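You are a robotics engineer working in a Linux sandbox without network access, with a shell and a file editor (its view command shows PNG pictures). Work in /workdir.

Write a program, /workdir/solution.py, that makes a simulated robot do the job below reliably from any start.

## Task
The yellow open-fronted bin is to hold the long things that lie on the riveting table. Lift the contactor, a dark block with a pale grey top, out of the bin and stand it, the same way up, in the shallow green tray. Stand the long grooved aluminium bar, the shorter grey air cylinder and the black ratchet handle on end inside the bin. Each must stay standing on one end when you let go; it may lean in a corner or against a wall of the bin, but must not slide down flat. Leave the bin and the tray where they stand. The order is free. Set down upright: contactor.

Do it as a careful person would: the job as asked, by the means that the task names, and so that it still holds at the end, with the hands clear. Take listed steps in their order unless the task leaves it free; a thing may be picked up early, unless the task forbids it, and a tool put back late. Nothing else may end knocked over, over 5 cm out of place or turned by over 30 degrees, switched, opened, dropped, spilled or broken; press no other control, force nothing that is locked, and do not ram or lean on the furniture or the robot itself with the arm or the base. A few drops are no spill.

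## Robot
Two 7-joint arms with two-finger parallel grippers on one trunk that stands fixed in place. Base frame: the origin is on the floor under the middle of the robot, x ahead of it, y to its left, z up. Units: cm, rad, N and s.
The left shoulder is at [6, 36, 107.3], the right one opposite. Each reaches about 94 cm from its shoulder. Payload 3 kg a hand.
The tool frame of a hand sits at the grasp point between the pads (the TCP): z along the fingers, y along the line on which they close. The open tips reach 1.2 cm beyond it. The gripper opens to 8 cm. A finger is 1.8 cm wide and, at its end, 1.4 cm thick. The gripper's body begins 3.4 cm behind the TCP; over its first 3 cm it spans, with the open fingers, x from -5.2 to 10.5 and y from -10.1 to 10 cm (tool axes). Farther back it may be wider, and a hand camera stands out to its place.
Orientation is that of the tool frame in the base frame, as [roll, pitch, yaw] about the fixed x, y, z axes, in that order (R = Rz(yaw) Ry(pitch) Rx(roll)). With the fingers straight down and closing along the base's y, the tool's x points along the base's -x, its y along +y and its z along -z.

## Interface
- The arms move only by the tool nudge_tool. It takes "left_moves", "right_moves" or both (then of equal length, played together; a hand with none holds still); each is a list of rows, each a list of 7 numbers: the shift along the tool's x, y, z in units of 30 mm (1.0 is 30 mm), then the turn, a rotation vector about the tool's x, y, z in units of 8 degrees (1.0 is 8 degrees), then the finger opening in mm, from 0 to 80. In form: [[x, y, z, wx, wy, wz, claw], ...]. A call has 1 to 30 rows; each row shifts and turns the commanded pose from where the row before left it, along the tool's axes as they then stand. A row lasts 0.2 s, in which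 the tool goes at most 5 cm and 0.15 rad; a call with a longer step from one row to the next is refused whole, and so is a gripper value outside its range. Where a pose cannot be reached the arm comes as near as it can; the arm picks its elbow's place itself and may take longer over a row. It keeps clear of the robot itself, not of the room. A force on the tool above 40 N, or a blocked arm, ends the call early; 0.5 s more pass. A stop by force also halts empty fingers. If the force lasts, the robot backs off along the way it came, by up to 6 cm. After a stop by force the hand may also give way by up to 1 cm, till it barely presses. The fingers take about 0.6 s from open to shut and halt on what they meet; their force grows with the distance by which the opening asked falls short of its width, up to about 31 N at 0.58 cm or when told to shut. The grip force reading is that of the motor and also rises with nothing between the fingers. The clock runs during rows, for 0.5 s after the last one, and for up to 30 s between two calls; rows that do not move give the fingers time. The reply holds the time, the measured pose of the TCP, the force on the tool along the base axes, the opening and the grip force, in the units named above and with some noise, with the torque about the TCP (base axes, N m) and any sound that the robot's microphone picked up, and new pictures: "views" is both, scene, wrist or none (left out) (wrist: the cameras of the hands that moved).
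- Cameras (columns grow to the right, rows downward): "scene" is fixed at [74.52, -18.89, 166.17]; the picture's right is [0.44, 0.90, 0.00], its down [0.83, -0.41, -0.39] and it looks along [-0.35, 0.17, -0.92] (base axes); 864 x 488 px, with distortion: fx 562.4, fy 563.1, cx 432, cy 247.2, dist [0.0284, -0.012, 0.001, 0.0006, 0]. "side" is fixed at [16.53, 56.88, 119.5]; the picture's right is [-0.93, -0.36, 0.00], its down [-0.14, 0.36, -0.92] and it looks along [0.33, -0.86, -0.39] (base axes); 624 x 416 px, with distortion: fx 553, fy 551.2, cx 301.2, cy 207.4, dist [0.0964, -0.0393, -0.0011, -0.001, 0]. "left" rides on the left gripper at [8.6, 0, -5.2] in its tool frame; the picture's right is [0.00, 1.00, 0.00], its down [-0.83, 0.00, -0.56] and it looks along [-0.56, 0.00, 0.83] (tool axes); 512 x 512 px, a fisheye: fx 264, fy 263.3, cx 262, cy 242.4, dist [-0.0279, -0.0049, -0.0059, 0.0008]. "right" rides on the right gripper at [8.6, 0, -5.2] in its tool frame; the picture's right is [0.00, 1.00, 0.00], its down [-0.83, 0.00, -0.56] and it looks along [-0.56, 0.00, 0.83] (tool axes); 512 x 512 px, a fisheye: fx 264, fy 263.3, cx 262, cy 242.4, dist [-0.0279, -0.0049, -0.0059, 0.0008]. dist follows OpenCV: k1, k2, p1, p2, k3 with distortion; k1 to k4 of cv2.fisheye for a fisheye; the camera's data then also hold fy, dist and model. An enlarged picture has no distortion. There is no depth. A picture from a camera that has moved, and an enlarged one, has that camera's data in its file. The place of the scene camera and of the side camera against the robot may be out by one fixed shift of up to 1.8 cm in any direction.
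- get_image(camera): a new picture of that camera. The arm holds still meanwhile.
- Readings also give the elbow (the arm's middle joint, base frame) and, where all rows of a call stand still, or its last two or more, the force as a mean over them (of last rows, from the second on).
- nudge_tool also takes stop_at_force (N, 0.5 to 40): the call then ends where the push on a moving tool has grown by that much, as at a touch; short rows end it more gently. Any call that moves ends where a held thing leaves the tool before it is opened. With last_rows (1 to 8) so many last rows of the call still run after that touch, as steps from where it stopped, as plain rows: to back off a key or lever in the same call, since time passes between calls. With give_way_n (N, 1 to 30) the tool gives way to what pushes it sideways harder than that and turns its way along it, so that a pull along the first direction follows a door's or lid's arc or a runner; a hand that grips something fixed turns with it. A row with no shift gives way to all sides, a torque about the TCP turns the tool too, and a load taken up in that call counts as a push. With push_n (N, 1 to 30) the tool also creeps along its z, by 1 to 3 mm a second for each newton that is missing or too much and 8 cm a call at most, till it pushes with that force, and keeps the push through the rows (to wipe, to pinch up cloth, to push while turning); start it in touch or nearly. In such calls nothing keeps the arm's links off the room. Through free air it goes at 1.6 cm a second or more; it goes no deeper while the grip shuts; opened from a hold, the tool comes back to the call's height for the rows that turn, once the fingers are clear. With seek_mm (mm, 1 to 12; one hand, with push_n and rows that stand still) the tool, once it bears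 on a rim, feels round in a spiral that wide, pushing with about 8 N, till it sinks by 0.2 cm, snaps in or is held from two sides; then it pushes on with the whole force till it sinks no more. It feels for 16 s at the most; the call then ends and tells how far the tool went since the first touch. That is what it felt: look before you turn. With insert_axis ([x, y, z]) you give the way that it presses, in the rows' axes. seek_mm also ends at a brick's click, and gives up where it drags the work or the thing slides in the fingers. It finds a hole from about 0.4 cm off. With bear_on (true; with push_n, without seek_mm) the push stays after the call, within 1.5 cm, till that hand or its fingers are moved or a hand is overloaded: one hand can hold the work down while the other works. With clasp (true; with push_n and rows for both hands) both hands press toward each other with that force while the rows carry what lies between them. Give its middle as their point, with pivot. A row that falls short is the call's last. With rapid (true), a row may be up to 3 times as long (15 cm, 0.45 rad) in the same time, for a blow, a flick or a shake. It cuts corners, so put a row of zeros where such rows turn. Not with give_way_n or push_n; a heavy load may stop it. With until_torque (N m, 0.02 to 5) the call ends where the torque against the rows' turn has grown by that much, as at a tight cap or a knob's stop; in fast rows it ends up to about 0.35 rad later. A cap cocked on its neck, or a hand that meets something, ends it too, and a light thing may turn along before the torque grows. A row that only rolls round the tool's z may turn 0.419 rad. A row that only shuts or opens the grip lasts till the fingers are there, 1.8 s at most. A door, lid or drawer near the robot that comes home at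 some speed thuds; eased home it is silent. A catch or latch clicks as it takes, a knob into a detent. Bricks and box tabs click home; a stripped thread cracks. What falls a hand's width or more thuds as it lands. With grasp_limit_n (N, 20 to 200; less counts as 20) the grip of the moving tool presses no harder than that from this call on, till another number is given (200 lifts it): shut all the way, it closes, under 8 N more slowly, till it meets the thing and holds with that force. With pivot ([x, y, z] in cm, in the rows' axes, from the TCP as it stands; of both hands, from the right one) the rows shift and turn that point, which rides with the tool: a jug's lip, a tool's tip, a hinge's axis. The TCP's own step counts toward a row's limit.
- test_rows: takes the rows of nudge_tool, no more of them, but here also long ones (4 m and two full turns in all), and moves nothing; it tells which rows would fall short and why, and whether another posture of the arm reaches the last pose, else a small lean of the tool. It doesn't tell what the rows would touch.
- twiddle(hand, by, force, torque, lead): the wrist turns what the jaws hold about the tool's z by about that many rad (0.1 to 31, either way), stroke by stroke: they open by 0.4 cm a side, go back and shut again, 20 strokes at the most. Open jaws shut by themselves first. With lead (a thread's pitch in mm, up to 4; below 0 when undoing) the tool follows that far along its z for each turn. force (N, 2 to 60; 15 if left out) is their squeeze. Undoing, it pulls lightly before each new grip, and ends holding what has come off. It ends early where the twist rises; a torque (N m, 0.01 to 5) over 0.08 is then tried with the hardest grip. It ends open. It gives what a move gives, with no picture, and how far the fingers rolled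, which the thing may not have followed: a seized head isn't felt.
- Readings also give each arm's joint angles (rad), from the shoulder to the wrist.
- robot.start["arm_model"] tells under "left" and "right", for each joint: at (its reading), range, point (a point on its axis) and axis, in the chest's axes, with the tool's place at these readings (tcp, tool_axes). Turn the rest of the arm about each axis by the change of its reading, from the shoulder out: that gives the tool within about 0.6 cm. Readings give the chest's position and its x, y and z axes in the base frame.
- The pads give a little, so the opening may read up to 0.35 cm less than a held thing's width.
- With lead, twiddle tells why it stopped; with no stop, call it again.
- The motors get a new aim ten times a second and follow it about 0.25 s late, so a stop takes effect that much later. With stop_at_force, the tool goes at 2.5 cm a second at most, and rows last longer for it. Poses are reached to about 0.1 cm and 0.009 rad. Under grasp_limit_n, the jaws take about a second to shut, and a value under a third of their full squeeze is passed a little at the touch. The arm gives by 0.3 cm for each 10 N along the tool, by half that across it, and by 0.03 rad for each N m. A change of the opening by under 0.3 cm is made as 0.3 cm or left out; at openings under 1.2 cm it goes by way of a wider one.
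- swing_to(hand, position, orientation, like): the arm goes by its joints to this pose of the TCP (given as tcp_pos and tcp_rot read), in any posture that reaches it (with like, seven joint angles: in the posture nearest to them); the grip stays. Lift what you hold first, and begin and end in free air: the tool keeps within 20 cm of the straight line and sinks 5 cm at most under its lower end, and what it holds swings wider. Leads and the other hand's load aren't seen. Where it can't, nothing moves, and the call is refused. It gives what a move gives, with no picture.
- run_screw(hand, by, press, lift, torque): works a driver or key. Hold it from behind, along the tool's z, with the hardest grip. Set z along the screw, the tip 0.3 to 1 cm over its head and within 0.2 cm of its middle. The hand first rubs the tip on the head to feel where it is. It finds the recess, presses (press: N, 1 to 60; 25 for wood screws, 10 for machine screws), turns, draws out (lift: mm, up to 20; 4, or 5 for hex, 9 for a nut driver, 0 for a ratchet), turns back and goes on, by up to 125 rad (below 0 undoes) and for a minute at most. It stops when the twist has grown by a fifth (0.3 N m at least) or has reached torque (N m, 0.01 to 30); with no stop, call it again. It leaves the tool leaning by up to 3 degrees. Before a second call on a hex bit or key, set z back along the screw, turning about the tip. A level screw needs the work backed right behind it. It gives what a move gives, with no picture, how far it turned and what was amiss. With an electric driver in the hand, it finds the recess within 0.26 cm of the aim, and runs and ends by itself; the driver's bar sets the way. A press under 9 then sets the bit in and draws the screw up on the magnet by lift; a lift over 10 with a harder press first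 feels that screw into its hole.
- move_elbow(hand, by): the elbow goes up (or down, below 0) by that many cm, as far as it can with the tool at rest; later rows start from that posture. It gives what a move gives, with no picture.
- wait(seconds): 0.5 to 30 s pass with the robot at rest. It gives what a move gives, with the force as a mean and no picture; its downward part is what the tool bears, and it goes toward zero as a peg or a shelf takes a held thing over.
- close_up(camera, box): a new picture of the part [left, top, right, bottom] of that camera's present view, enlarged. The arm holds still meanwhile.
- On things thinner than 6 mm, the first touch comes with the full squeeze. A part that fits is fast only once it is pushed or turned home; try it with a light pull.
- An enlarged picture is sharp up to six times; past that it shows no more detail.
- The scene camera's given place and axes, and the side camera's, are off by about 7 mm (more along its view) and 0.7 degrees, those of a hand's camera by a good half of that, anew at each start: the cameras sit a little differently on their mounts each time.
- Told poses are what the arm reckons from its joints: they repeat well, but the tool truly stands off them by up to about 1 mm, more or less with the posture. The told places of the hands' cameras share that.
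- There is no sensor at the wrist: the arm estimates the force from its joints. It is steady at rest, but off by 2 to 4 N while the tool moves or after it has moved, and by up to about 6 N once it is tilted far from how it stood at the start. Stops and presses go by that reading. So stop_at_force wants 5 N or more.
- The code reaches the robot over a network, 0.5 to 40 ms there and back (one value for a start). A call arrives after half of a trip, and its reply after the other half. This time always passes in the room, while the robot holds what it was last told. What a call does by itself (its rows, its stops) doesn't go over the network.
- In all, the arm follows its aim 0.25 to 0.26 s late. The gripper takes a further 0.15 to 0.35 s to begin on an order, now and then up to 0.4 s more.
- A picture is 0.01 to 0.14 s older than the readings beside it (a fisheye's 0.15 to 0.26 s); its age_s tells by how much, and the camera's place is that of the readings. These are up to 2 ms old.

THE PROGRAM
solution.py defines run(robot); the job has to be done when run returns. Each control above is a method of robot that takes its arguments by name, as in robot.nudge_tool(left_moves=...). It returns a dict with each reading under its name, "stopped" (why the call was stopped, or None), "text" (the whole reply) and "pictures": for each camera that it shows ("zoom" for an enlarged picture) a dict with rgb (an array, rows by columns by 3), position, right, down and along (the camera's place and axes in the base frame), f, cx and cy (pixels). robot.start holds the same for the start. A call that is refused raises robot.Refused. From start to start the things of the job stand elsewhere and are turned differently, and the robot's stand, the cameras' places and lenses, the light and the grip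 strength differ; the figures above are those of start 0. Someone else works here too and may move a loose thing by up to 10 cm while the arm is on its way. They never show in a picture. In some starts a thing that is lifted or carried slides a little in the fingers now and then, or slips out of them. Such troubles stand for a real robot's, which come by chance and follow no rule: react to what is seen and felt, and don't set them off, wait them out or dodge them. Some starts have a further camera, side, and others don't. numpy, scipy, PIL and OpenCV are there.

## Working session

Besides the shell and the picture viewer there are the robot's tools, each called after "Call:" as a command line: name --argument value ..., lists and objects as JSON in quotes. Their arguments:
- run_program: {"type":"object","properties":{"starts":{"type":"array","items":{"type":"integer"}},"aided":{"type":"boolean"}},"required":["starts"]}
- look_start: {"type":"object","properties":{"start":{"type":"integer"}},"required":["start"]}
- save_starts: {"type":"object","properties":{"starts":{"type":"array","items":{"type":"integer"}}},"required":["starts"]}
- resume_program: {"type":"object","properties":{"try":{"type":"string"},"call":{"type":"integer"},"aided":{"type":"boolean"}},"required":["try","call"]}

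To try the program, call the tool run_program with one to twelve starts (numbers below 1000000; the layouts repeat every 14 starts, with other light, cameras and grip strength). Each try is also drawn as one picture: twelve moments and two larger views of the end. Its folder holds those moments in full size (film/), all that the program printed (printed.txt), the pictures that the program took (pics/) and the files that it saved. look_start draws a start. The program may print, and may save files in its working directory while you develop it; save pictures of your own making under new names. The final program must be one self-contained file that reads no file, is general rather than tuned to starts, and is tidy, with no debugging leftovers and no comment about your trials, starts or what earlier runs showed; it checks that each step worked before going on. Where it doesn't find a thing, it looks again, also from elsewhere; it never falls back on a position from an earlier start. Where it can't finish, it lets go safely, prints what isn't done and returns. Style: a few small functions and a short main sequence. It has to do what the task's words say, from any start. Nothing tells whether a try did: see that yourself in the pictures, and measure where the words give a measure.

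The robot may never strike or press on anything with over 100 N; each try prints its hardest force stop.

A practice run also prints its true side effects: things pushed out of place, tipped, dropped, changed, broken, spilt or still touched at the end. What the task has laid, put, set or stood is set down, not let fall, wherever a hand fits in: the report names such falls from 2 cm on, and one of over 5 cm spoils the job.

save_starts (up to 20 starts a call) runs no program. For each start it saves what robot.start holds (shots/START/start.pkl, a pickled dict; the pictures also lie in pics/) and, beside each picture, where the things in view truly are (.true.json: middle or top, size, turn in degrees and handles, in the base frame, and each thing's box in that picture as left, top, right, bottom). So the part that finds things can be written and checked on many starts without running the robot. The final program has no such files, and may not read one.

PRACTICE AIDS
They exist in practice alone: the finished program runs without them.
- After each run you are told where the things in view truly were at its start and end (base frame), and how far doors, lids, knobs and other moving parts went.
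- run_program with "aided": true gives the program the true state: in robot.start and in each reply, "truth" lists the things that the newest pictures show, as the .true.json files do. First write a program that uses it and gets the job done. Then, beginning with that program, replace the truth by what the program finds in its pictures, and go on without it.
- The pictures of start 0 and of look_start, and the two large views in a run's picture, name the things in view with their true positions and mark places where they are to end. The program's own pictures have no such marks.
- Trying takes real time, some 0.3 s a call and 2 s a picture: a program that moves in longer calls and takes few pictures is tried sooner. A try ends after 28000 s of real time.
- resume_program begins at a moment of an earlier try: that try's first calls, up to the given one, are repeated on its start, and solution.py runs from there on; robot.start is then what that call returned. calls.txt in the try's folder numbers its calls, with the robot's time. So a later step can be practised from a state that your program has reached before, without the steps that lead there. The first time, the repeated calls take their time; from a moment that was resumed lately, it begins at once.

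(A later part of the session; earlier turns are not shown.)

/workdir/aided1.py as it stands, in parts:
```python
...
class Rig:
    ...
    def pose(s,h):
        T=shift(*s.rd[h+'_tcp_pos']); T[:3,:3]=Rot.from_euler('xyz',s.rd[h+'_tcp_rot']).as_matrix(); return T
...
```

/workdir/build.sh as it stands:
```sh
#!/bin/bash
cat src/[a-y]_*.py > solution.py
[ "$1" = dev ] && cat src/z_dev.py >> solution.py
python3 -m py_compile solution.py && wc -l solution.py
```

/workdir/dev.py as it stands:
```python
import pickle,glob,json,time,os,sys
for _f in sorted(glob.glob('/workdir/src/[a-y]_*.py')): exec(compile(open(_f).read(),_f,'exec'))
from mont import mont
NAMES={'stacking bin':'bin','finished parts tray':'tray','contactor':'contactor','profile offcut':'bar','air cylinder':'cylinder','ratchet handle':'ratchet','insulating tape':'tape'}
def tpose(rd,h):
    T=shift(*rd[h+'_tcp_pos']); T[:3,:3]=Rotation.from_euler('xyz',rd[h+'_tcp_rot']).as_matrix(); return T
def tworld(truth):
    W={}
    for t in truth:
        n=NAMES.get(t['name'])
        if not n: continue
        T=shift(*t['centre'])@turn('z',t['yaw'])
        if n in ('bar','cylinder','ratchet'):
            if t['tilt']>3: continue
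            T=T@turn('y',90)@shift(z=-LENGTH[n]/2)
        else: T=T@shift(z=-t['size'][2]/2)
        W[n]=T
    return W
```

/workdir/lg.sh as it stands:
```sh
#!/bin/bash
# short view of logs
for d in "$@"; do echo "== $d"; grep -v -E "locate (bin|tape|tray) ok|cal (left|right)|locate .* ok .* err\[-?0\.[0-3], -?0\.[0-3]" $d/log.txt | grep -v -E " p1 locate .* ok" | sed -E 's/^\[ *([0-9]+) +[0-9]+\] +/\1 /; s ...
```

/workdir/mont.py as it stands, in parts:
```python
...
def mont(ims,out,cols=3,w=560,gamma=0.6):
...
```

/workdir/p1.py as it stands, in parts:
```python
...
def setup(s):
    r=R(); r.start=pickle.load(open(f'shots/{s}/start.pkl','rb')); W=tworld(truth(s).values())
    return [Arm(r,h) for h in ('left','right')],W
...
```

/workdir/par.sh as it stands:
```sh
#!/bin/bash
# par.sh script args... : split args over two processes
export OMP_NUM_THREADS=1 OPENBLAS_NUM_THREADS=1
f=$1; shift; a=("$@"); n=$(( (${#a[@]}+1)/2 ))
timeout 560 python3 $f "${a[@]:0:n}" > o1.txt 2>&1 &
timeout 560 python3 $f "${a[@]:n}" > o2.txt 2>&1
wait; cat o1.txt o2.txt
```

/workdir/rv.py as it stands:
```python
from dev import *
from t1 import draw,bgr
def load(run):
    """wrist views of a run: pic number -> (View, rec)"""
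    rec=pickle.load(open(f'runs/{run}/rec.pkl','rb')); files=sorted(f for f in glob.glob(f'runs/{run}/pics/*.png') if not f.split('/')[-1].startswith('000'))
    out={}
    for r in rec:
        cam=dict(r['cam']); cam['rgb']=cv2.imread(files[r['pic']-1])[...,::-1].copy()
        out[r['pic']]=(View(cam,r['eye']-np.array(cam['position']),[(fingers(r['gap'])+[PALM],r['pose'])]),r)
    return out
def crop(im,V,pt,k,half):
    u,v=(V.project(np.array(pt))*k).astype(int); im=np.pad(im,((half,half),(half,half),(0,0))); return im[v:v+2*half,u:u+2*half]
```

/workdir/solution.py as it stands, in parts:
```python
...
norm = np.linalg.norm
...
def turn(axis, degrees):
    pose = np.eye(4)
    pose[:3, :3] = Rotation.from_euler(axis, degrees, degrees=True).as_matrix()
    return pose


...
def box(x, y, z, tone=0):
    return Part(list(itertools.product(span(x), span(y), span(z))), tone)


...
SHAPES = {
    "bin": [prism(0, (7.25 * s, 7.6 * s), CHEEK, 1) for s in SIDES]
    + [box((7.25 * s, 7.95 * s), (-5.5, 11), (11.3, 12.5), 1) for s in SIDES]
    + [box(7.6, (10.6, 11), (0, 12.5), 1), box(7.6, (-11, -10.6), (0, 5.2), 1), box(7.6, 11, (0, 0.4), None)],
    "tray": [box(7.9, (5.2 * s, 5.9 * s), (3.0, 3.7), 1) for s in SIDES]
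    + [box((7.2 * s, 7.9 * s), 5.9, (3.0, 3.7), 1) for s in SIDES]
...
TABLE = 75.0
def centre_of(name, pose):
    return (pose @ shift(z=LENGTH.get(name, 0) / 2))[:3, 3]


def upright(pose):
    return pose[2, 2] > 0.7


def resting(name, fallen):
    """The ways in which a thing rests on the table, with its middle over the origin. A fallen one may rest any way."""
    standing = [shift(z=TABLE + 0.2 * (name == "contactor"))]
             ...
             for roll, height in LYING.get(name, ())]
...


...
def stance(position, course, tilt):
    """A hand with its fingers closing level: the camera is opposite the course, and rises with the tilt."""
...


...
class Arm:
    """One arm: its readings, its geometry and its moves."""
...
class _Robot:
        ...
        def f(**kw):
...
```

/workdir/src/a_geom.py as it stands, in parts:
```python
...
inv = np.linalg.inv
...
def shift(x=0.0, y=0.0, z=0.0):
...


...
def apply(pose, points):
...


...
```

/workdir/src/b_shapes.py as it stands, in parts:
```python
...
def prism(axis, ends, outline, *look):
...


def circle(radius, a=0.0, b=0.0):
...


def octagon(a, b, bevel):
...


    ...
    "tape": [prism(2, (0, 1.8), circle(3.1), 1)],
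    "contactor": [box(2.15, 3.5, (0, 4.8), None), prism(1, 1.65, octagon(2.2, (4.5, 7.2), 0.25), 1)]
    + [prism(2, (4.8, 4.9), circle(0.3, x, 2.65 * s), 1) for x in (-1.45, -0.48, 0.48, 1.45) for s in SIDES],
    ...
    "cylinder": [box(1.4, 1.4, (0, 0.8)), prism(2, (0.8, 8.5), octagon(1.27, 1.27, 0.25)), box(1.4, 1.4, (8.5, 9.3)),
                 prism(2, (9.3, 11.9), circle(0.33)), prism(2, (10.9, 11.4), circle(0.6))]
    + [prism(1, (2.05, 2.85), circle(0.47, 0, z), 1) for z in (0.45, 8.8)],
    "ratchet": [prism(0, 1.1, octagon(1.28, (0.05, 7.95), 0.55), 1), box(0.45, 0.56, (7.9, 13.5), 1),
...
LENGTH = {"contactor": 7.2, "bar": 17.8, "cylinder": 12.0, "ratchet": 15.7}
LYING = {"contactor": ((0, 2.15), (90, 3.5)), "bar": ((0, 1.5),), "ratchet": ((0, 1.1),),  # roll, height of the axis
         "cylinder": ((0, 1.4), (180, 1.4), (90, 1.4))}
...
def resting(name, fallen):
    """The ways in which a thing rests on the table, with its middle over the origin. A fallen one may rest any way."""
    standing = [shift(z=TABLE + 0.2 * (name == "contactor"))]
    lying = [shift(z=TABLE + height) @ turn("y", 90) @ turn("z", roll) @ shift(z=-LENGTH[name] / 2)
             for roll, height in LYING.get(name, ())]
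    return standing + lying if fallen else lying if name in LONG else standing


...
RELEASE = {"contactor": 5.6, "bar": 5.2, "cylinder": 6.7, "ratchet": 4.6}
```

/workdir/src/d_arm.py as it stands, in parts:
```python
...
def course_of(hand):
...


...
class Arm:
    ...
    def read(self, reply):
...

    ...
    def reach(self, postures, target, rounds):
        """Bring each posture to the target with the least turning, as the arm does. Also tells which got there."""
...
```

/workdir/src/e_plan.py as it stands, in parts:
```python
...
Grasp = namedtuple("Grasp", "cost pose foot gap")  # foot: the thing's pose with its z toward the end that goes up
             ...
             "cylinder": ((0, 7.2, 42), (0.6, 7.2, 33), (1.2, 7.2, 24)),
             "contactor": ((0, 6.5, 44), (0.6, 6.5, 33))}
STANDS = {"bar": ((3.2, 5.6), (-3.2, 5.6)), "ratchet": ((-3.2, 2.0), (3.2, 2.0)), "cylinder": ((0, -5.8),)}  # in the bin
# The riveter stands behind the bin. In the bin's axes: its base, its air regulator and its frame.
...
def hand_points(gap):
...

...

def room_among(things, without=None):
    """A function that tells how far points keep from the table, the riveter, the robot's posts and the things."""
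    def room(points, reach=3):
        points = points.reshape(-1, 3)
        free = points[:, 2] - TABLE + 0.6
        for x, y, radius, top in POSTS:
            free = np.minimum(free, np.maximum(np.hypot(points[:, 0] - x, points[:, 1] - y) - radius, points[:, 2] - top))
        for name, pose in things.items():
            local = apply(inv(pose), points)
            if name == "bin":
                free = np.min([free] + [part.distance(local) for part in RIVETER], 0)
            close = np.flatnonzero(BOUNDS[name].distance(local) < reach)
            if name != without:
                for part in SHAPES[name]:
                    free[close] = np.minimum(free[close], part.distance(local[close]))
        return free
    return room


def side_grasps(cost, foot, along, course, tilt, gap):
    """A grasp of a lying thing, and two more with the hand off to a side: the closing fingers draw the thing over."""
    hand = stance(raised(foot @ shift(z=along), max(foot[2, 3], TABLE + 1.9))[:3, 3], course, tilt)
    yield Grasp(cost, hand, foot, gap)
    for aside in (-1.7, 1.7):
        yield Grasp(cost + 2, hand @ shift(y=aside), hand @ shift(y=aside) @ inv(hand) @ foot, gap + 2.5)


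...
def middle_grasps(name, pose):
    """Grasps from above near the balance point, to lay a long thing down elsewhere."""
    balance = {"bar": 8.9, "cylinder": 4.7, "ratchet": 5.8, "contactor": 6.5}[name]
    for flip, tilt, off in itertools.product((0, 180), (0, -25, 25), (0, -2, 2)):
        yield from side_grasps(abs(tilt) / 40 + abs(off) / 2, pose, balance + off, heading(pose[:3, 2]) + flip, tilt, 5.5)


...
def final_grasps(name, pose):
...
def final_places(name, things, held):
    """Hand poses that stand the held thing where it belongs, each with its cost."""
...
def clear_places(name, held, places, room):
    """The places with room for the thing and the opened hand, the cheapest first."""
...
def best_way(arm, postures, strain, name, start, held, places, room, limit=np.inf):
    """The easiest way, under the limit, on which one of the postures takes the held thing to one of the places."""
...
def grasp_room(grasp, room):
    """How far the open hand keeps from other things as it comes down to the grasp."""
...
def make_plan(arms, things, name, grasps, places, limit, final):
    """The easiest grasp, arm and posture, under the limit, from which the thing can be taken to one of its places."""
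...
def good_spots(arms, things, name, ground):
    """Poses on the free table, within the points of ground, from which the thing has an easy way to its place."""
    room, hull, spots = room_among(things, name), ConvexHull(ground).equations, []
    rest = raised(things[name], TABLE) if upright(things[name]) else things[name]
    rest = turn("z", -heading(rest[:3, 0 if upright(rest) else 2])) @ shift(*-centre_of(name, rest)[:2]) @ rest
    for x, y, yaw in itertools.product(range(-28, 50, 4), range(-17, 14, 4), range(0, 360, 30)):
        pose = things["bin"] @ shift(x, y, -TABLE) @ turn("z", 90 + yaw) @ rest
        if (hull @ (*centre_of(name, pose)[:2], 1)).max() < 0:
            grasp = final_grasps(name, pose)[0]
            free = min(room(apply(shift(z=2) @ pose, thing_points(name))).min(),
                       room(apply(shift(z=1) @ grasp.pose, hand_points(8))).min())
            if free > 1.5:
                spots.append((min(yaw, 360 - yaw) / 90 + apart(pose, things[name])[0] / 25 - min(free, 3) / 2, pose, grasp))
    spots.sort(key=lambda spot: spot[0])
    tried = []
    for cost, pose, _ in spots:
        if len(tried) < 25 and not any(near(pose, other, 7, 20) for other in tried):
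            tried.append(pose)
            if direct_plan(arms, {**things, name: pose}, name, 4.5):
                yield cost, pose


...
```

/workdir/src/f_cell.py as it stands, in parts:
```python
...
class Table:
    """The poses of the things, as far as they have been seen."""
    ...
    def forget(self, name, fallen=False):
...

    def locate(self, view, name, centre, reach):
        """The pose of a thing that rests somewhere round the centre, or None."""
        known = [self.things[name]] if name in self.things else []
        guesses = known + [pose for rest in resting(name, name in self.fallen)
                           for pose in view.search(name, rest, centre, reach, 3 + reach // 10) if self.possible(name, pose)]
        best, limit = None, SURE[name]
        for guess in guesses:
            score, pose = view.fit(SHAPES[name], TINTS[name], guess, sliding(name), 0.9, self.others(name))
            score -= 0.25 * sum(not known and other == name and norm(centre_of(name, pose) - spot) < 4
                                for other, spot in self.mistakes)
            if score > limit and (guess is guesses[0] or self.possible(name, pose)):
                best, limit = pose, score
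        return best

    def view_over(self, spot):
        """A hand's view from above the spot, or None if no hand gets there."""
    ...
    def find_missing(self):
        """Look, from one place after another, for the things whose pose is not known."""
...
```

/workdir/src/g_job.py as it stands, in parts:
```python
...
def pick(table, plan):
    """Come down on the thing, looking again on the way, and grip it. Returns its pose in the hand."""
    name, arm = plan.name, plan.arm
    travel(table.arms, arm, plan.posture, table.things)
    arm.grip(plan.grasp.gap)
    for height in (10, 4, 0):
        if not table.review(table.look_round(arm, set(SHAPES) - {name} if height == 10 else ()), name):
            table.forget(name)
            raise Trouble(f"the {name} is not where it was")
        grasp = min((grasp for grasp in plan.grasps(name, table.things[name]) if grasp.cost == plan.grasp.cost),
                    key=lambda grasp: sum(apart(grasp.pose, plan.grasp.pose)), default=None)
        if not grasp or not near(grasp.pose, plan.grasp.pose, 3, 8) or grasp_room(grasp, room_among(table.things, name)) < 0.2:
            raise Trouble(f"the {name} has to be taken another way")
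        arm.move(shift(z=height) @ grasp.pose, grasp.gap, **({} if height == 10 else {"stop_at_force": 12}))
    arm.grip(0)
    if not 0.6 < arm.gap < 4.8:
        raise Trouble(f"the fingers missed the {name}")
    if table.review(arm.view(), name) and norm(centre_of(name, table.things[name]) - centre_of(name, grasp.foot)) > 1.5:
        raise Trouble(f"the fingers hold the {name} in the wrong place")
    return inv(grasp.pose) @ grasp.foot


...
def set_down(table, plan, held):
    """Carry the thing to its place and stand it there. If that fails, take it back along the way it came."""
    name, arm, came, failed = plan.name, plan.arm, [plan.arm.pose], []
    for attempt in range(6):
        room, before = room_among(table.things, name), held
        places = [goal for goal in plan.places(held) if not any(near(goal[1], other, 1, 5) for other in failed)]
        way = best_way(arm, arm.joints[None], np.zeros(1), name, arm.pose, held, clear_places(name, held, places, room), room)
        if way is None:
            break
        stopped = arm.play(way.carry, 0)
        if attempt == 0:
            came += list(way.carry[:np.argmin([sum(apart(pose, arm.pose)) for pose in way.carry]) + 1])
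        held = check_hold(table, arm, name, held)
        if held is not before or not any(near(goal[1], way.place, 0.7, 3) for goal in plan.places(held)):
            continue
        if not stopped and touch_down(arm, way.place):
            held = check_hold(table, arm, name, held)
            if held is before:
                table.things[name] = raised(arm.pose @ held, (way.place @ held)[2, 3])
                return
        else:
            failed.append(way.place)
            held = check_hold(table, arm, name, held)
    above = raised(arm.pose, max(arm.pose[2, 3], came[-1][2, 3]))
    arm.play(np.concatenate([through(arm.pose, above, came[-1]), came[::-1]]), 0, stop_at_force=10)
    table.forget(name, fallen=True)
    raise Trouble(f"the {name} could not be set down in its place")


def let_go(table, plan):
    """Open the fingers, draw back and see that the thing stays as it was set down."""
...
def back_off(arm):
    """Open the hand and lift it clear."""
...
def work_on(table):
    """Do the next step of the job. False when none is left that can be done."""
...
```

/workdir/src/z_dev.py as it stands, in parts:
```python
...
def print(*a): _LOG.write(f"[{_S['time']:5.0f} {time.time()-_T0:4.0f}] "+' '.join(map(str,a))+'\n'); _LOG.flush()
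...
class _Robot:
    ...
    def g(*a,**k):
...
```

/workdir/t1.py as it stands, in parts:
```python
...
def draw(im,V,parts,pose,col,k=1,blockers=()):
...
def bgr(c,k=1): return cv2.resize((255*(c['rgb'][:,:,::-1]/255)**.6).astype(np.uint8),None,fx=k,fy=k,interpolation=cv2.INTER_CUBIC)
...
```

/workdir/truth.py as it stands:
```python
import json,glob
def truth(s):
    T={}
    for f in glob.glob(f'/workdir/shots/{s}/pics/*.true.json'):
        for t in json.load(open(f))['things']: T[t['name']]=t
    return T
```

```bash
cd /workdir && ./par.sh d3.py .37,11.9,11.0,11.4,.62 .34,12,11,11.4,.62 .37,11.9,10.9,11.35,.68 .33,11.9,11,11.45,.62,-1,-1,2.5 .33,11.9,11,11.4,.62,-1,0 .42,11.9,11,11.4,.65
```

```text
.37,11.9,11.0,11.4,.62 wrist true [0.45 0.52 0.52] 0.79 flip [-0.33 -0.24 -0.04] 0.25 mean 0.795
.37,11.9,11.0,11.4,.62 scene true [0.76 0.78 0.79] 0.84 flip [0.31 0.32 0.32] 0.366 mean 0.848
.34,12,11,11.4,.62 wrist true [0.48 0.48 0.53] 0.81 flip [-0.27 -0.15 -0.05] 0.272 mean 0.812
.34,12,11,11.4,.62 scene true [0.73 0.77 0.79] 0.83 flip [0.3  0.31 0.33] 0.361 mean 0.839
.37,11.9,10.9,11.35,.68 wrist true [0.46 0.51 0.53] 0.79 flip [-0.25 -0.2  -0.04] 0.258 mean 0.797
.37,11.9,10.9,11.35,.68 scene true [0.74 0.75 0.79] 0.82 flip [0.3  0.3  0.32] 0.355 mean 0.832
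.33,11.9,11,11.45,.62,-1,-1,2.5 wrist true [0.45 0.52 0.54] 0.83 flip [-0.28 -0.21 -0.04] 0.234 mean 0.818
.33,11.9,11,11.45,.62,-1,-1,2.5 scene true [0.76 0.8  0.8 ] 0.84 flip [0.28 0.29 0.29] 0.324 mean 0.849
.33,11.9,11,11.4,.62,-1,0 wrist true [0.47 0.53 0.54] 0.85 flip [-0.25 -0.17 -0.08] 0.244 mean 0.828
.33,11.9,11,11.4,.62,-1,0 scene true [0.73 0.78 0.78] 0.83 flip [0.27 0.29 0.3 ] 0.33 mean 0.842
.42,11.9,11,11.4,.65 wrist true [0.47 0.5  0.5 ] 0.75 flip [-0.38 -0.34 -0.06] 0.223 mean 0.762
.42,11.9,11,11.4,.65 scene true [0.75 0.77 0.78] 0.85 flip [0.3  0.31 0.32] 0.364 mean 0.844
```

```bash
cd /workdir && python3 - <<'EOF'
def sub(path, old, new):
    s=open(path).read(); assert s.count(old)==1,(path,old,s.count(old)); open(path,'w').write(s.replace(old,new))
B='src/b_shapes.py'
sub(B,"prism(2, (9.3, 11.9), circle(0.33)), prism(2, (10.9, 11.4), circle(0.6))]","prism(2, (9.3, 11.9), circle(0.3), -1, 3), prism(2, (10.9, 11.4), circle(0.6), -1, 3)]")
sub(B,"circle(0.47, 0, z), 1)","circle(0.47, 0, z), 1, 1.5)")
EOF
cat > d4.py <<'EOF'
from rv import *
from p1 import setup
L=load('015_start14'); arms,_=setup(14); arm=arms[1]
for p in (23,26):
    v,r=L[p]; W=r['things']; n='ratchet'; g=final_grasps(n,W[n])[0]; held=inv(g.pose)@g.foot; room=room_among(W,n)
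    q,_=arm.reach(np.array([[0.2, 0.8, 0.7, 2.0, -1.1, 1.5, -0.2]]),g.pose,20)
    P=clear_places(n,held,final_places(n,W,held),room); print(p,[(round(c,2),(inv(W['bin'])@pl@held)[:2,3].round(1).tolist(),round(course_of(inv(W['bin'])@pl))) for c,pl in P])
    for c,place in final_places(n,W,held)[7:]:
        print('  ',round(course_of(inv(W['bin'])@place)),room(apply(np.array([place, place @ shift(z=-2), place @ shift(z=-4)]), hand_points(RELEASE[n]))).min().round(2),end='')
    print(best_way(arm,q,np.zeros(1),n,g.pose,held,P,room) is not None)
    print((inv(W['bin'])@W['bar'])[:3,3].round(2))
EOF
python3 d4.py
```

```text
23 [(np.float64(1.72), [3.2, 2.0], 90), (np.float64(2.58), [3.2, 2.0], -205)]
   90 0.35   70 0.33   -250 -0.1   50 -0.31   -230 -0.06   25 -0.4   -205 0.5True
[-3.24  5.74  0.4 ]
26 [(np.float64(2.59), [3.2, 2.0], -205)]
   90 0.35   70 0.34   -250 -0.11   50 -0.32   -230 -0.07   25 -0.39   -205 0.5False
[-3.24  5.74  0.4 ]
```

```bash
cd /workdir && python3 - <<'EOF'
def sub(path, old, new):
    s=open(path).read(); assert s.count(old)==1,(path,old,s.count(old)); open(path,'w').write(s.replace(old,new))
P='src/e_plan.py'; F='src/f_cell.py'; G='src/g_job.py'
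sub(P,'''STANDS = {"bar": ((3.2, 5.6), (-3.2, 5.6)), "ratchet": ((-3.2, 2.0), (3.2, 2.0)), "cylinder": ((0, -5.8),)}  # in the bin''',
'''STANDS = {"bar": ((3.2, 5.6), (-3.2, 5.6)), "cylinder": ((0, -5.8),),  # in the bin's axes
          "ratchet": ((-3.2, 2.0), (3.2, 2.0), (-1.8, 0.2), (1.8, 0.2))}''')
sub(P,'def room_among(things, without=None):','def room_among(things, without=None, allowance=0.0):')
sub(P,'''        return free
    return room''','''        return free + allowance
    return room''')
sub(G,'room, before = room_among(table.things, name), held','room, before = room_among(table.things, name, 0.12), held')
sub(F,'''            score -= 0.25 * sum(not known and other == name and norm(centre_of(name, pose) - spot) < 4
                                for other, spot in self.mistakes)
''','''            score -= self.doubt(name, pose)
''')
sub(F,'''    def locate(''','''    def doubt(self, name, pose):
        """What speaks against a pose: it turns a known thing end for end on the spot, or a near look showed nothing there."""
        if name in self.things:
            old = self.things[name]
            return 0.2 * (pose[:3, 2] @ old[:3, 2] < 0.5 and norm(centre_of(name, pose) - centre_of(name, old)) < 4)
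        return 0.25 * sum(other == name and norm(centre_of(name, pose) - spot) < 4 for other, spot in self.mistakes)

    def locate(''')
EOF
./par.sh p1.py 0 1 2 3 4 5 6 7 8 9 11 12 | cut -c1-150
./build.sh dev; cat >> solution.py <<'EOF'

def run(robot):
    try:
        rb=_Robot(robot); arms=[Arm(rb,s) for s in ('left','right')]; T=Table(rb,arms)
        def step(f):
            for k in range(4):
                try: return f()
                except Trouble as e:
                    print('TROUBLE',e)
                    for a in arms: back_off(a)
        step(lambda:work_on(T))
        roll=int(robot.start['pictures']['scene']['rgb'].sum())%1
        def lay(n,rest,grasps):
            T.find_missing()
            spots=[(0,T.things['bin']@shift(x,y,-TABLE)@turn('z',a)@rest) for x,y in ((30,-2),(34,4),(18,-2)) for a in (-90,-45,-135,0,90,180)]
            p=make_plan(arms,T.things,n,grasps,lambda held:[(c,s@inv(held)) for c,s in spots],14,False)
            T.placed.discard(n)
            set_down(T,p,pick(T,p)); let_go(T,p)
            v=T.view_over(centre_of(n,T.things[n])+(6,4,0))
            print('LAID',n,T.things[n].round(2).tolist())
            T.forget(n,fallen=True)
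        for rest in resting('contactor',True)[1:]:
            yaws=(0,180) if rest[2,3]<TABLE+3 else (90,270)
            step(lambda:lay('contactor',rest,lambda n,pose:[Grasp(0,pose@stance((0,0,6.5),y,-40),pose,6.2) for y in yaws]))
            step(lambda:work_on(T))
    except Exception: print(traceback.format_exc())
    print('END'); pickle.dump(_S['rec'],open('rec.pkl','wb'))
EOF
```

```text
0 cont r g0.0 w0.9 4s | bar l g1.0 w1.1 3s | RELAY-ratc l g0.0 w4.1 16s | ratc r g0.0 w2.5 4s | cyli l g0.0 w3.0 2s |
1 cont l g0.0 w0.8 1s | bar l g1.0 w1.0 2s | RELAY-ratc r g0.0 w3.7 16s | ratc l g0.0 w2.2 1s | cyli l g0.0 w1.8 1s |
2 cont l g0.0 w1.2 4s | bar l g1.0 w1.2 3s | ratc l g2.0 w3.7 6s | cyli l g0.6 w3.5 4s |
3 cont l g0.0 w1.5 2s | bar r g0.0 w1.3 1s | ratc r g0.0 w4.0 6s | RELAY-cyli r g0.0 w2.4 16s | cyli r g0.0 w3.8 3s |
4 cont l g0.0 w0.9 2s | bar r g0.0 w2.3 8s | RELAY-ratc l g0.0 w3.1 14s | ratc l g0.0 w3.2 2s | cyli l g1.2 w3.7 2s |
5 cont r g0.6 w3.0 3s | bar l g0.0 w1.1 1s | ratc l g0.0 w1.9 1s | cyli l g0.0 w3.5 3s |
6 cont l g0.0 w1.0 2s | bar l g0.0 w1.2 1s | ratc l g2.0 w2.2 1s | cyli l g0.0 w2.4 2s |
7 cont l g0.0 w0.8 2s | bar l g0.0 w1.0 1s | ratc r g0.0 w2.4 2s | cyli r g0.0 w3.8 3s |
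8 cont l g0.0 w1.4 3s | bar l g1.0 w1.1 3s | ratc l g0.0 w2.9 3s | cyli l g0.0 w2.4 1s |
9 cont l g0.0 w1.4 3s | bar l g3.0 w1.1 4s | ratc l g0.0 w2.6 1s | cyli l g0.6 w4.1 3s |
11 cont r g0.0 w1.0 1s | bar r g0.0 w2.5 11s | ratc r g0.0 w2.9 3s | cyli r g0.0 w4.5 3s |
12 cont l g0.0 w1.0 2s | bar l g0.0 w0.9 1s | ratc r g2.0 w1.8 5s | cyli l g0.0 w3.9 1s |
1089 solution.py
```

Call:
run_program --starts '[19,7]' --aided true

```text
start 19: the program ran to its end; ended at 80 s after 28 calls; force stops 0; side effects: none; picture: runs/016_start19/film.png
truly, at the start (base frame, cm): contactor middle [70.8, 10.0, 79.0], turned -135.0 degrees; done tray top [68.6, -13.0, 75.3], turned -136.0 degrees; air cylinder middle [40.5, -19.1, 76.3], turned 145.0 degrees; bin top [72.2, 8.6, 75.4], turned -135.0 degrees; profile offcut middle [53.4, 16.5, 76.5], turned -137.0 degrees; ratchet handle middle [49.6, -1.9, 76.1], turned -96.0 degrees; spin riveter air valve middle [60.6, -42.7, 81.1], turned to 0.0 degrees (shut 0.0, open 90.0); finished parts tray middle [68.6, -13.0, 76.8], turned -136.0 degrees; stacking bin middle [72.2, 8.6, 81.2], turned -135.0 degrees; insulating tape middle [84.2, 20.6, 75.9], turned -135.0 degrees
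truly, at the end (base frame, cm): contactor middle [66.9, -15.0, 78.9], turned 134.0 degrees; done tray top [68.6, -13.0, 75.3], turned -136.0 degrees; air cylinder middle [40.5, -19.1, 76.3], turned 145.0 degrees; bin top [72.2, 8.5, 75.4], turned -135.0 degrees; profile offcut middle [53.4, 16.5, 76.5], turned -137.0 degrees; ratchet handle middle [49.6, -1.9, 76.1], turned -96.0 degrees; finished parts tray middle [68.6, -13.0, 76.8], turned -136.0 degrees; stacking bin middle [72.2, 8.5, 81.2], turned -135.0 degrees; spin riveter air valve middle [60.6, -42.7, 81.1], turned to 0.0 degrees (shut 0.0, open 90.0); spin riveter peening head middle [86.3, -49.5, 98.9], slid to 0.0 (shut 0.0, open 6.0)
truly, parts that move: spin riveter air valve turns from 0 (shut) to 90 (open) degrees: 0 at the start, 0 to 0 on the way, 0 at the end; spin riveter peening head slides from 0 (shut) to 60 (open) mm: 0 at the start, 0 to 0 on the way, 0 at the end; spin riveter loading slide slides from 0 (shut) to 140 (open) mm: 0 at the start, 0 to 0 on the way, 0 at the end

start 7: the program ran to its end; ended at 71 s after 25 calls; force stops 0; side effects: none; picture: runs/016_start7/film.png
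truly, at the start (base frame, cm): contactor middle [67.1, 6.3, 79.0], turned -135.0 degrees; done tray top [53.7, -16.4, 75.3], turned 47.0 degrees; air cylinder middle [31.0, -8.4, 76.3], turned 115.0 degrees; bin top [68.5, 4.9, 75.4], turned -135.0 degrees; profile offcut middle [50.9, 13.4, 76.5], turned -122.0 degrees; ratchet handle middle [41.0, -0.5, 76.1], turned 111.0 degrees; finished parts tray middle [53.7, -16.4, 76.8], turned 47.0 degrees; spin riveter air valve middle [64.1, -39.1, 81.1], turned to 0.0 degrees (shut 0.0, open 90.0); stacking bin middle [68.5, 4.9, 81.2], turned -135.0 degrees; insulating tape middle [80.5, 16.9, 75.9], turned -135.0 degrees
truly, at the end (base frame, cm): contactor middle [53.6, -16.3, 78.9], turned -134.0 degrees; done tray top [53.7, -16.4, 75.3], turned 47.0 degrees; air cylinder middle [31.0, -8.4, 76.3], turned 115.0 degrees; bin top [68.5, 4.9, 75.4], turned -135.0 degrees; profile offcut middle [50.9, 13.4, 76.5], turned -122.0 degrees; ratchet handle middle [41.0, -0.5, 76.1], turned 111.0 degrees; finished parts tray middle [53.7, -16.4, 76.8], turned 47.0 degrees; spin riveter air valve middle [64.1, -39.1, 81.1], turned to 0.0 degrees (shut 0.0, open 90.0); stacking bin middle [68.5, 4.9, 81.2], turned -135.0 degrees
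truly, parts that move: spin riveter air valve turns from 0 (shut) to 90 (open) degrees: 0 at the start, 0 to 0 on the way, 0 at the end
```

```bash
cd /workdir && ./lg.sh runs/016_start19 runs/016_start7
```

```text
== runs/016_start19
4 p1 locate tape NO 0.82/0.00 d117 
4 PLAN ('contactor', 'left', 'final', 0.2, [0.2, 0.6, 0.2, 1.4, -0.3, 1.1, -1.8])
30 TROUBLE the contactor has to be taken another way
30 PLAN ('contactor', 'left', 'final', 0.2, [0.2, 0.5, 0.3, 1.6, -0.4, 1.1, -1.7])
51 picked gap 3.4 q [0.2, 0.8, 0.2, 1.6, -0.5, 0.7, -1.6]
51 way 25 top 17.0 at [20.4 12.6]
58 p7 held contactor  gap3.4 z16.9 err[-0.2, 0.1, -0.3] 
73 touch True -0.23
74 p8 held contactor  gap3.4 z0.1 err[-0.1, 0.1, -0.2] 
80 p9 stands contactor True 1.1 err[-0.2, 0.1, -0.0] 
80 Traceback (most recent call last):
  File "solution.py", line 1113, in run
    step(lambda:lay('contactor',rest,lambda n,pose:[Grasp(0,pose@stance((0,0,6.5),y,-40),pose,6.2) for y in yaws]))
    ~~~~^^^^^^^^^^^^^^^^^^^^^^^^^^^^^^^^^^^^^^^^^^^^^^^^^^^^^^^^^^^^^^^^^^^^^^^^^^^^^^^^^^^^^^^^^^^^^^^^^^^^^^^^^^^
  File "solution.py", line 1096, in step
    try: return f()
                ~^^
  File "solution.py", line 1113, in <lambda>
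    step(lambda:lay('contactor',rest,lambda n,pose:[Grasp(0,pose@stance((0,0,6.5),y,-40),pose,6.2) for y in yaws]))
                ~~~^^^^^^^^^^^^^^^^^^^^^^^^^^^^^^^^^^^^^^^^^^^^^^^^^^^^^^^^^^^^^^^^^^^^^^^^^^^^^^^^^^^^^^^^^^^^^^^
  File "solution.py", line 1107, in lay
    set_down(T,p,pick(T,p)); let_go(T,p)
                 ~~~~^^^^^
  File "solution.py", line 1055, in g
    r=f(*a,**k); after(r,*a); return r
  File "solution.py", line 901, in pick
    name, arm = plan.name, plan.arm
                ^^^^^^^^^
AttributeError: 'NoneType' object has no attribute 'name'

80 END
== runs/016_start7
4 PLAN ('contactor', 'left', 'final', 0.2, [0.4, 0.4, 0.1, 1.7, -0.3, 1.0, -1.7])
46 p5 locate contactor ok 0.89/0.00 d12 err[0.0, -0.4, -0.2] 
46 picked gap 3.38 q [0.4, 0.7, 0.1, 1.7, -0.4, 0.7, -1.6]
46 way 19 top 17.0 at [25.7  4.5]
52 p6 held contactor  gap3.4 z17.0 err[-0.1, -0.1, -0.1] 
64 touch True -0.16
65 p7 held contactor  gap3.4 z0.1 err[-0.1, -0.2, -0.2] 
71 p8 stands contactor True 1.03 err[-0.1, -0.2, -0.0] 
71 Traceback (most recent call last):
  File "solution.py", line 1113, in run
    step(lambda:lay('contactor',rest,lambda n,pose:[Grasp(0,pose@stance((0,0,6.5),y,-40),pose,6.2) for y in yaws]))
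    ~~~~^^^^^^^^^^^^^^^^^^^^^^^^^^^^^^^^^^^^^^^^^^^^^^^^^^^^^^^^^^^^^^^^^^^^^^^^^^^^^^^^^^^^^^^^^^^^^^^^^^^^^^^^^^^
  File "solution.py", line 1096, in step
    try: return f()
                ~^^
  File "solution.py", line 1113, in <lambda>
    step(lambda:lay('contactor',rest,lambda n,pose:[Grasp(0,pose@stance((0,0,6.5),y,-40),pose,6.2) for y in yaws]))
                ~~~^^^^^^^^^^^^^^^^^^^^^^^^^^^^^^^^^^^^^^^^^^^^^^^^^^^^^^^^^^^^^^^^^^^^^^^^^^^^^^^^^^^^^^^^^^^^^^^
  File "solution.py", line 1107, in lay
    set_down(T,p,pick(T,p)); let_go(T,p)
                 ~~~~^^^^^
  File "solution.py", line 1055, in g
    r=f(*a,**k); after(r,*a); return r
  File "solution.py", line 901, in pick
    name, arm = plan.name, plan.arm
                ^^^^^^^^^
AttributeError: 'NoneType' object has no attribute 'name'

71 END
```

```bash
cd /workdir && cat > d5.py <<'EOF'
from rv import *
from p1 import setup
for run,s in (('016_start19',19),('016_start7',7)):
    rec=pickle.load(open(f'runs/{run}/rec.pkl','rb')); W=rec[-1]['things']; arms,_=setup(s); n='contactor'; room=room_among(W,n)
    for rest in resting(n,True)[1:]:
        G=[Grasp(0,W[n]@stance((0,0,6.5),y,t),W[n],6.2) for y in (0,180,90,270) for t in (-40,-30)]
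        print([round(float(grasp_room(g,room)),1) for g in G])
        spots=[(0,W['bin']@shift(x,y,-TABLE)@turn('z',a)@rest) for x,y in ((30,-4),(36,6),(18,-4),(16,-12),(-14,-14)) for a in range(0,360,45)]
        print([len(clear_places(n,inv(g.pose)@g.foot,[(c,s@inv(inv(g.pose)@g.foot)) for c,s in spots],room)) for g in G])
        t=time.time(); p=make_plan(arms,W,n,lambda n,p:G,lambda held:[(c,s@inv(held)) for c,s in spots],14,False); print(p and p.arm.side,time.time()-t)
EOF
python3 d5.py
```

```text
[-4.9, -3.8, 1.6, 1.6, -2.0, -1.2, -1.8, -1.2]
[4, 4, 0, 0, 0, 0, 0, 0]
None 0.2577977180480957
[-4.9, -3.8, 1.6, 1.6, -2.0, -1.2, -1.8, -1.2]
[0, 0, 0, 0, 0, 0, 7, 5]
None 0.2786397933959961
[1.6, 1.6, 1.6, 1.6, 1.3, 1.4, 2.3, 2.3]
[4, 4, 0, 0, 0, 0, 0, 0]
left 1.6813595294952393
[1.6, 1.6, 1.6, 1.6, 1.3, 1.4, 2.3, 2.3]
[0, 0, 0, 0, 0, 0, 4, 4]
left 3.1669211387634277
```

```bash
cd /workdir && python3 - <<'EOF'
s=open('solution.py').read()
s=s.replace("for x,y in ((30,-2),(34,4),(18,-2)) for a in (-90,-45,-135,0,90,180)]","for x,y in ((30,-4),(36,6),(18,-4),(16,-12),(-14,-14),(38,-8),(28,-14)) for a in range(0,360,45)]")
s=s.replace("            T.placed.discard(n)\n","            T.placed.discard(n)\n            if not p: return print('NO LAY')\n")
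s=s.replace("            step(lambda:work_on(T))\n    except","            T.find_missing()\n            if 'contactor' not in T.placed: step(lambda:work_on(T))\n    except")
s=s.replace("            T.placed.discard(n)\n            if not p: return print('NO LAY')\n","            if not p: return print('NO LAY')\n            T.placed.discard(n)\n")
s=s.replace("""            T.forget(n,fallen=True)
""","""            true=T.things[n]; T.forget(n,fallen=True); T.find_missing(); T.things[n]=true; T.seen_from[n]=np.inf; T.fallen.clear(); _S['lying']=true
""")
s=s.replace("def run(robot):\n    try:\n        rb","""_rest=resting
def resting(n,f):
    if n=='contactor' and 'lying' in _S and n in _S['cell'].things and not upright(_S['cell'].things[n]): return [min(_rest(n,True),key=lambda r:abs(r[2,3]-_S['lying'][2,3]))]
    return _rest(n,f)
def run(robot):
    try:
        rb""")
open('solution.py','w').write(s)
EOF
python3 -m py_compile solution.py
```

```text
(no output)
```

Call:
run_program --starts '[7,26]' --aided true

```text
start 7: the program ran to its end; ended at 372 s after 136 calls; force stops 0; side effects: none; picture: runs/017_start7/film.png
truly, at the start (base frame, cm): contactor middle [67.1, 6.3, 79.0], turned -135.0 degrees; done tray top [53.7, -16.4, 75.3], turned 47.0 degrees; air cylinder middle [31.0, -8.4, 76.3], turned 115.0 degrees; bin top [68.5, 4.9, 75.4], turned -135.0 degrees; profile offcut middle [50.9, 13.4, 76.5], turned -122.0 degrees; ratchet handle middle [41.0, -0.5, 76.1], turned 111.0 degrees; finished parts tray middle [53.7, -16.4, 76.8], turned 47.0 degrees; spin riveter air valve middle [64.1, -39.1, 81.1], turned to 0.0 degrees (shut 0.0, open 90.0); stacking bin middle [68.5, 4.9, 81.2], turned -135.0 degrees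; insulating tape middle [80.5, 16.9, 75.9], turned -135.0 degrees
truly, at the end (base frame, cm): contactor middle [54.0, -16.4, 78.9], turned -128.0 degrees; done tray top [53.7, -16.4, 75.3], turned 47.0 degrees; air cylinder middle [31.0, -8.4, 76.3], turned 115.0 degrees; bin top [68.5, 4.9, 75.4], turned -135.0 degrees; profile offcut middle [50.9, 13.4, 76.5], turned -122.0 degrees; ratchet handle middle [39.3, 0.1, 76.1], turned -45.0 degrees; finished parts tray middle [53.7, -16.4, 76.8], turned 47.0 degrees; stacking bin middle [68.5, 4.9, 81.2], turned -135.0 degrees; spin riveter air valve middle [64.1, -39.1, 81.1], turned to 0.0 degrees (shut 0.0, open 90.0)
truly, parts that move: spin riveter air valve turns from 0 (shut) to 90 (open) degrees: 0 at the start, 0 to 0 on the way, 0 at the end

start 26: the program ran to its end; ended at 73 s after 28 calls; force stops 0; side effects: none; picture: runs/017_start26/film.png
truly, at the start (base frame, cm): contactor middle [72.5, 11.8, 79.0], turned -135.0 degrees; done tray top [54.9, -23.0, 75.3], turned 26.0 degrees; air cylinder middle [34.5, -6.1, 76.3], turned 143.0 degrees; bin top [74.0, 10.3, 75.4], turned -135.0 degrees; profile offcut middle [56.7, 16.7, 76.5], turned -130.0 degrees; ratchet handle middle [44.4, 2.2, 76.1], turned 157.0 degrees; finished parts tray middle [54.9, -23.0, 76.8], turned 26.0 degrees; spin riveter air valve middle [60.6, -42.7, 81.1], turned to 0.0 degrees (shut 0.0, open 90.0); stacking bin middle [74.0, 10.3, 81.2], turned -135.0 degrees; insulating tape middle [86.0, 22.4, 75.9], turned -135.0 degrees
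truly, at the end (base frame, cm): contactor middle [55.3, -22.7, 78.9], turned 117.0 degrees; done tray top [54.9, -23.0, 75.3], turned 26.0 degrees; air cylinder middle [34.5, -6.1, 76.3], turned 143.0 degrees; bin top [74.0, 10.3, 75.4], turned -135.0 degrees; profile offcut middle [56.7, 16.7, 76.5], turned -130.0 degrees; ratchet handle middle [44.4, 2.2, 76.1], turned 157.0 degrees; finished parts tray middle [54.9, -23.0, 76.8], turned 26.0 degrees; spin riveter air valve middle [60.6, -42.7, 81.1], turned to 0.0 degrees (shut 0.0, open 90.0); spin riveter peening head middle [86.3, -49.5, 98.9], slid to 0.0 (shut 0.0, open 6.0); stacking bin middle [74.0, 10.3, 81.2], turned -135.0 degrees
truly, parts that move: spin riveter air valve turns from 0 (shut) to 90 (open) degrees: 0 at the start, 0 to 0 on the way, 0 at the end; spin riveter peening head slides from 0 (shut) to 60 (open) mm: 0 at the start, 0 to 0 on the way, 0 at the end; spin riveter loading slide slides from 0 (shut) to 140 (open) mm: 0 at the start, 0 to 0 on the way, 0 at the end
```

```bash
cd /workdir && ./lg.sh runs/017_start7 runs/017_start26 | cut -c1-130
```

```text
== runs/017_start7
5 PLAN ('contactor', 'left', 'final', 0.2, [0.4, 0.4, 0.1, 1.7, -0.3, 1.0, -1.7])
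43 p5 locate contactor ok 0.89/0.00 d12 err[0.1, -0.4, -0.2] 
43 picked gap 3.38 q [0.4, 0.7, 0.1, 1.7, -0.4, 0.7, -1.6]
43 way 19 top 17.0 at [25.7  4.5]
50 p6 held contactor  gap3.4 z17.1 err[-0.1, -0.1, -0.2] 
63 touch True -0.17
64 p7 held contactor  gap3.4 z0.1 err[-0.1, -0.2, -0.2] 
70 p8 stands contactor True 1.04 err[-0.2, -0.2, -0.0] 
80 p10 locate contactor ok 1.09/0.38 d15 err[-0.0, -0.5, -0.0] 
84 p11 locate contactor NO 0.48/0.12 d11 err[0.0, 0.1, -0.0] 
84 TROUBLE the contactor is not where it was
93 p12 locate contactor ok 1.06/0.39 d90 err[-0.5, -0.2, -0.1] 
112 p15 locate contactor NO 0.52/0.27 d11 err[-0.0, -0.3, -0.1] 
112 TROUBLE the contactor is not where it was
121 p16 locate contactor ok 1.06/0.38 d90 err[-0.5, -0.2, -0.1] 
140 p19 locate contactor ok 1.01/0.49 d13 err[1.5, 1.5, -0.1] 
140 TROUBLE the contactor has to be taken another way
152 TROUBLE the contactor has to be taken another way
152 PLAN ('contactor', 'left', 'final', 0.0, [1.3, 0.6, -0.6, 1.4, 0.5, 1.2, 1.4])
158 p21 locate cylinder NO 0.48/0.44 d38 err[0.2, -0.3, 0.1] 
173 picked gap 3.38 q [1.2, 0.9, -0.5, 1.5, 0.7, 0.9, 1.3]
173 way 6 top 7.0 at [25.2  4.9]
176 stop: nudge_tool stopped in row 6 (left hand): the held thing left the tool; the comman [[53.68, -16.53, 88.43]]
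177 TROUBLE the contactor slipped out
184 p25 locate contactor ok 1.10/1.06 d90 err[0.4, -1.3, -0.4] 
184 PLAN ('contactor', 'left', 'final', 0, [0.6, -0.0, 0.8, 2.3, -1.0, 0.9, -1.1])
198 p26 locate cylinder NO 0.56/0.34 d36 err[0.1, 0.2, 0.1] 
198 p26 locate contactor ok 0.72/0.71 d34 err[-31.2, -2.7, -0.4] 
198 TROUBLE the contactor has to be taken another way
198 PLAN ('ratchet', 'left', 'RELAY', 0.0, [-0.3, -0.0, 1.1, 2.2, 0.0, 0.9, -0.4])
231 p27 locate contactor NO 0.13/0.00 d42 err[-32.5, -3.0, -0.4] 
250 picked gap 2.58 q [0.2, 0.6, 0.5, 2.2, -0.7, 0.5, 0.1]
250 way 30 top 10.5 at [ 24.  -24.8]
259 p31 held ratchet 0.97 a-3.1 s0.2 | 0.99 a-3.2 s0.2 | CHANGED gap2.56 z10.9 err[0.1, -0.1, 0.3] yaw-0.4 tilt1
259 way 5 top 11.2 at [ 24.  -24.8]
263 p32 held ratchet 0.88 a-3.0 s0.3 | 1.04 a-0.3 s0.2 |  gap2.56 z7.0 err[0.0, 0.0, 0.3] yaw-0.2 tilt2
270 touch True 0.47
271 p33 held ratchet 0.92 a0.8 s0.2 | 0.93 a0.5 s0.2 |  gap2.56 z1.6 err[0.1, 0.0, 0.3] yaw-0.1 tilt2
277 p34 stands ratchet True 1.13 err[0.0, 0.0, -0.0] 
277 NO LAY
277 PLAN ('contactor', 'left', 'RELAY', 1.0, [1.5, 0.1, -0.2, 2.0, 0.0, 1.0, 1.3])
300 p35 locate contactor ok 0.94/0.72 d31 err[-32.3, 2.0, -1.8] 
300 TROUBLE the contactor has to be taken another way
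300 PLAN ('ratchet', 'left', 'RELAY', 0.0, [0.3, -0.2, 0.5, 2.4, 0.1, 0.9, -0.0])
330 swing off 0.4
334 p36 locate contactor ok 0.67/0.60 d31 err[-29.4, 13.6, -0.4] 
352 p39 locate ratchet NO 0.59/0.35 d12 err[0.2, -0.0, 0.0] 
352 picked gap 2.58 q [0.5, 0.5, 0.3, 2.4, -0.4, 0.3, 0.3]
352 way 5 top 7.0 at [ 24.  -24.8]
355 p40 held ratchet 0.46 a-3.5 s-0.0 | 0.47 a-4.0 s0.0 |  gap2.58 z7.0 err[0.1, -0.1, 0.0] 
364 touch True 0.0
365 p41 held ratchet 0.53 a-4.4 s-0.0 | 0.62 a-0.6 s-0.1 |  gap2.58 z1.1 err[0.2, -0.1, 0.0] 
372 p42 stands ratchet True 1.2 err[0.2, -0.1, -0.0] 
372 END
== runs/017_start26
5 p1 locate tape NO 0.00/0.00 d0 
5 PLAN ('contactor', 'left', 'final', 0.2, [0.3, 0.5, 0.1, 1.5, -0.3, 1.1, -1.8])
30 p2 locate bar ok 1.01/0.00 d38 err[-0.1, 0.4, 0.0] 
43 picked gap 3.39 q [0.3, 0.8, 0.1, 1.6, -0.4, 0.7, -1.7]
43 way 27 top 17.0 at [37.4 10.3]
52 p6 held contactor  gap3.39 z16.9 err[-0.0, 0.0, -0.2] 
52 way 12 top 17.2 at [36.7 10.6]
57 p7 held contactor  gap3.39 z7.0 err[0.0, 0.0, -0.2] 
66 touch True -0.2
67 p8 held contactor  gap3.39 z0.1 err[-0.0, 0.0, -0.2] 
73 p9 stands contactor True 1.07 err[-0.1, 0.0, -0.0] 
73 NO LAY
73 NO LAY
73 END
```

```bash
cd /workdir && cat > d6.py <<'EOF'
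from rv import *
ims=[]
for run,pics in (('017_start7',(3,4,5,9,10,11)),('017_start26',(4,9))):
    L=load(run)
    for p in pics:
        v,r=L[p]; t=r['truth']['contactor']; P=shift(*t['centre'])@turn('z',t['yaw'])@shift(z=-3.6)
        d=norm(centre_of('contactor',P)-v.eye); k=max(1,round(d/8)); 
        a=bgr(v.camera,k); M=[box(2.15, 3.5, (0, 4.8), 0)]+SHAPES['contactor'][1:]; draw(a,v,M,P,(0,0,255),k,v.blockers)
        ims+=[crop(a,v,centre_of('contactor',P),k,230)]
mont(ims,'m.png',4,340,1)
EOF
python3 d6.py
```

```text
(no output)
```

View /workdir/m.png

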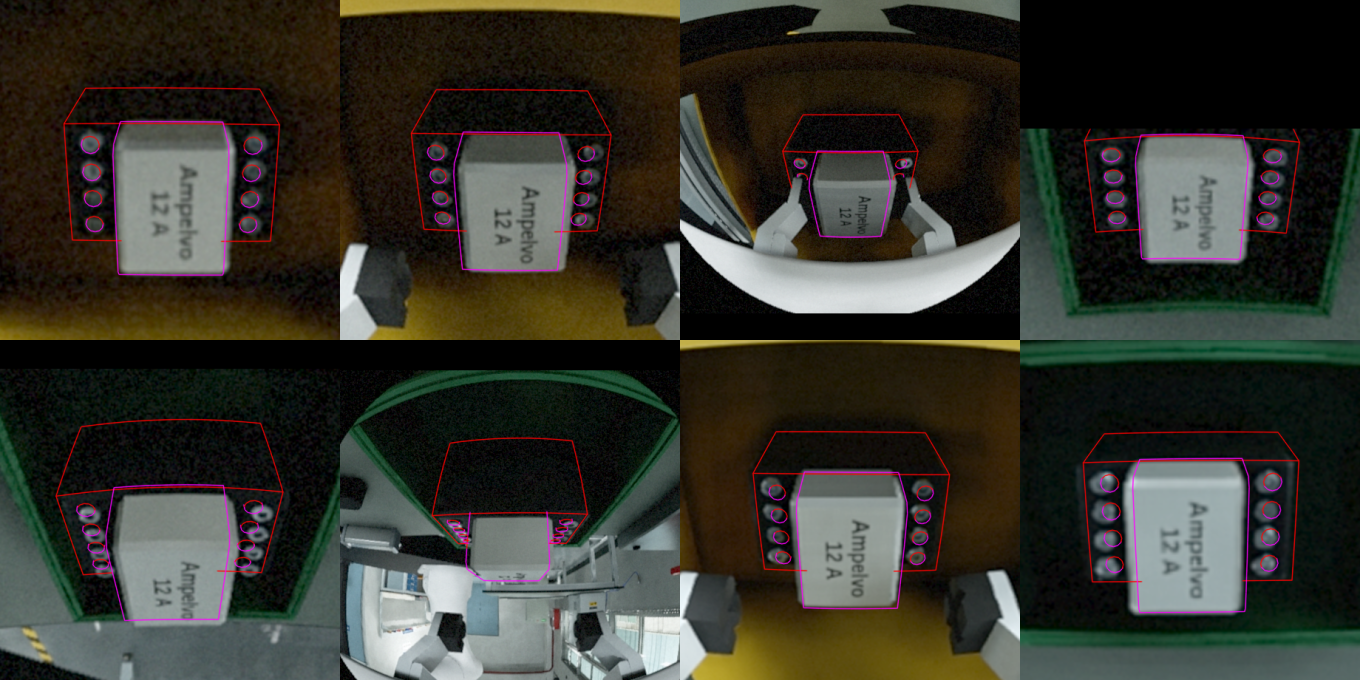

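```bash
cd /workdir && python3 - <<'EOF'
def sub(path, old, new):
    s=open(path).read(); assert s.count(old)==1,(path,old,s.count(old)); open(path,'w').write(s.replace(old,new))
B='src/b_shapes.py'; P='src/e_plan.py'; F='src/f_cell.py'; G='src/g_job.py'
sub(B,'LYING = {"contactor": ((0, 2.15), (90, 3.5)), "bar"','LYING = {"bar"')
sub(B,'TABLE + 0.2 * (name','TABLE + 0.3 * (name')
sub(B,'prism(1, 1.65, octagon(2.2, (4.5, 7.2), 0.25), 1)','prism(1, 1.68, octagon(2.2, (4.5, 7.25), 0.25), 1)')
sub(B,'LYING = ','BALANCE = {"contactor": 3.3, "bar": 8.9, "cylinder": 4.7, "ratchet": 5.8}\nLYING = ')
sub(P,'''    balance = {"bar": 8.9, "cylinder": 4.7, "ratchet": 5.8, "contactor": 6.5}[name]
''','')
sub(P,'pose, balance + off,','pose, BALANCE[name] + off,')
sub(P,''',
             "contactor": ((0, 6.5, 44), (0.6, 6.5, 33))}''','}')
sub(P,'max(foot[2, 3], TABLE + 1.9)','TABLE + 1.9')
sub(P,'(hull @ (*centre_of(name, pose)[:2], 1))','(hull @ (*(pose @ shift(z=BALANCE[name]))[:2, 3], 1))')
sub(G,'centre_of(name, grasp.foot)) > 1.5','centre_of(name, grasp.foot)) > 2')
EOF
./build.sh dev
```

```text
1088 solution.py
```

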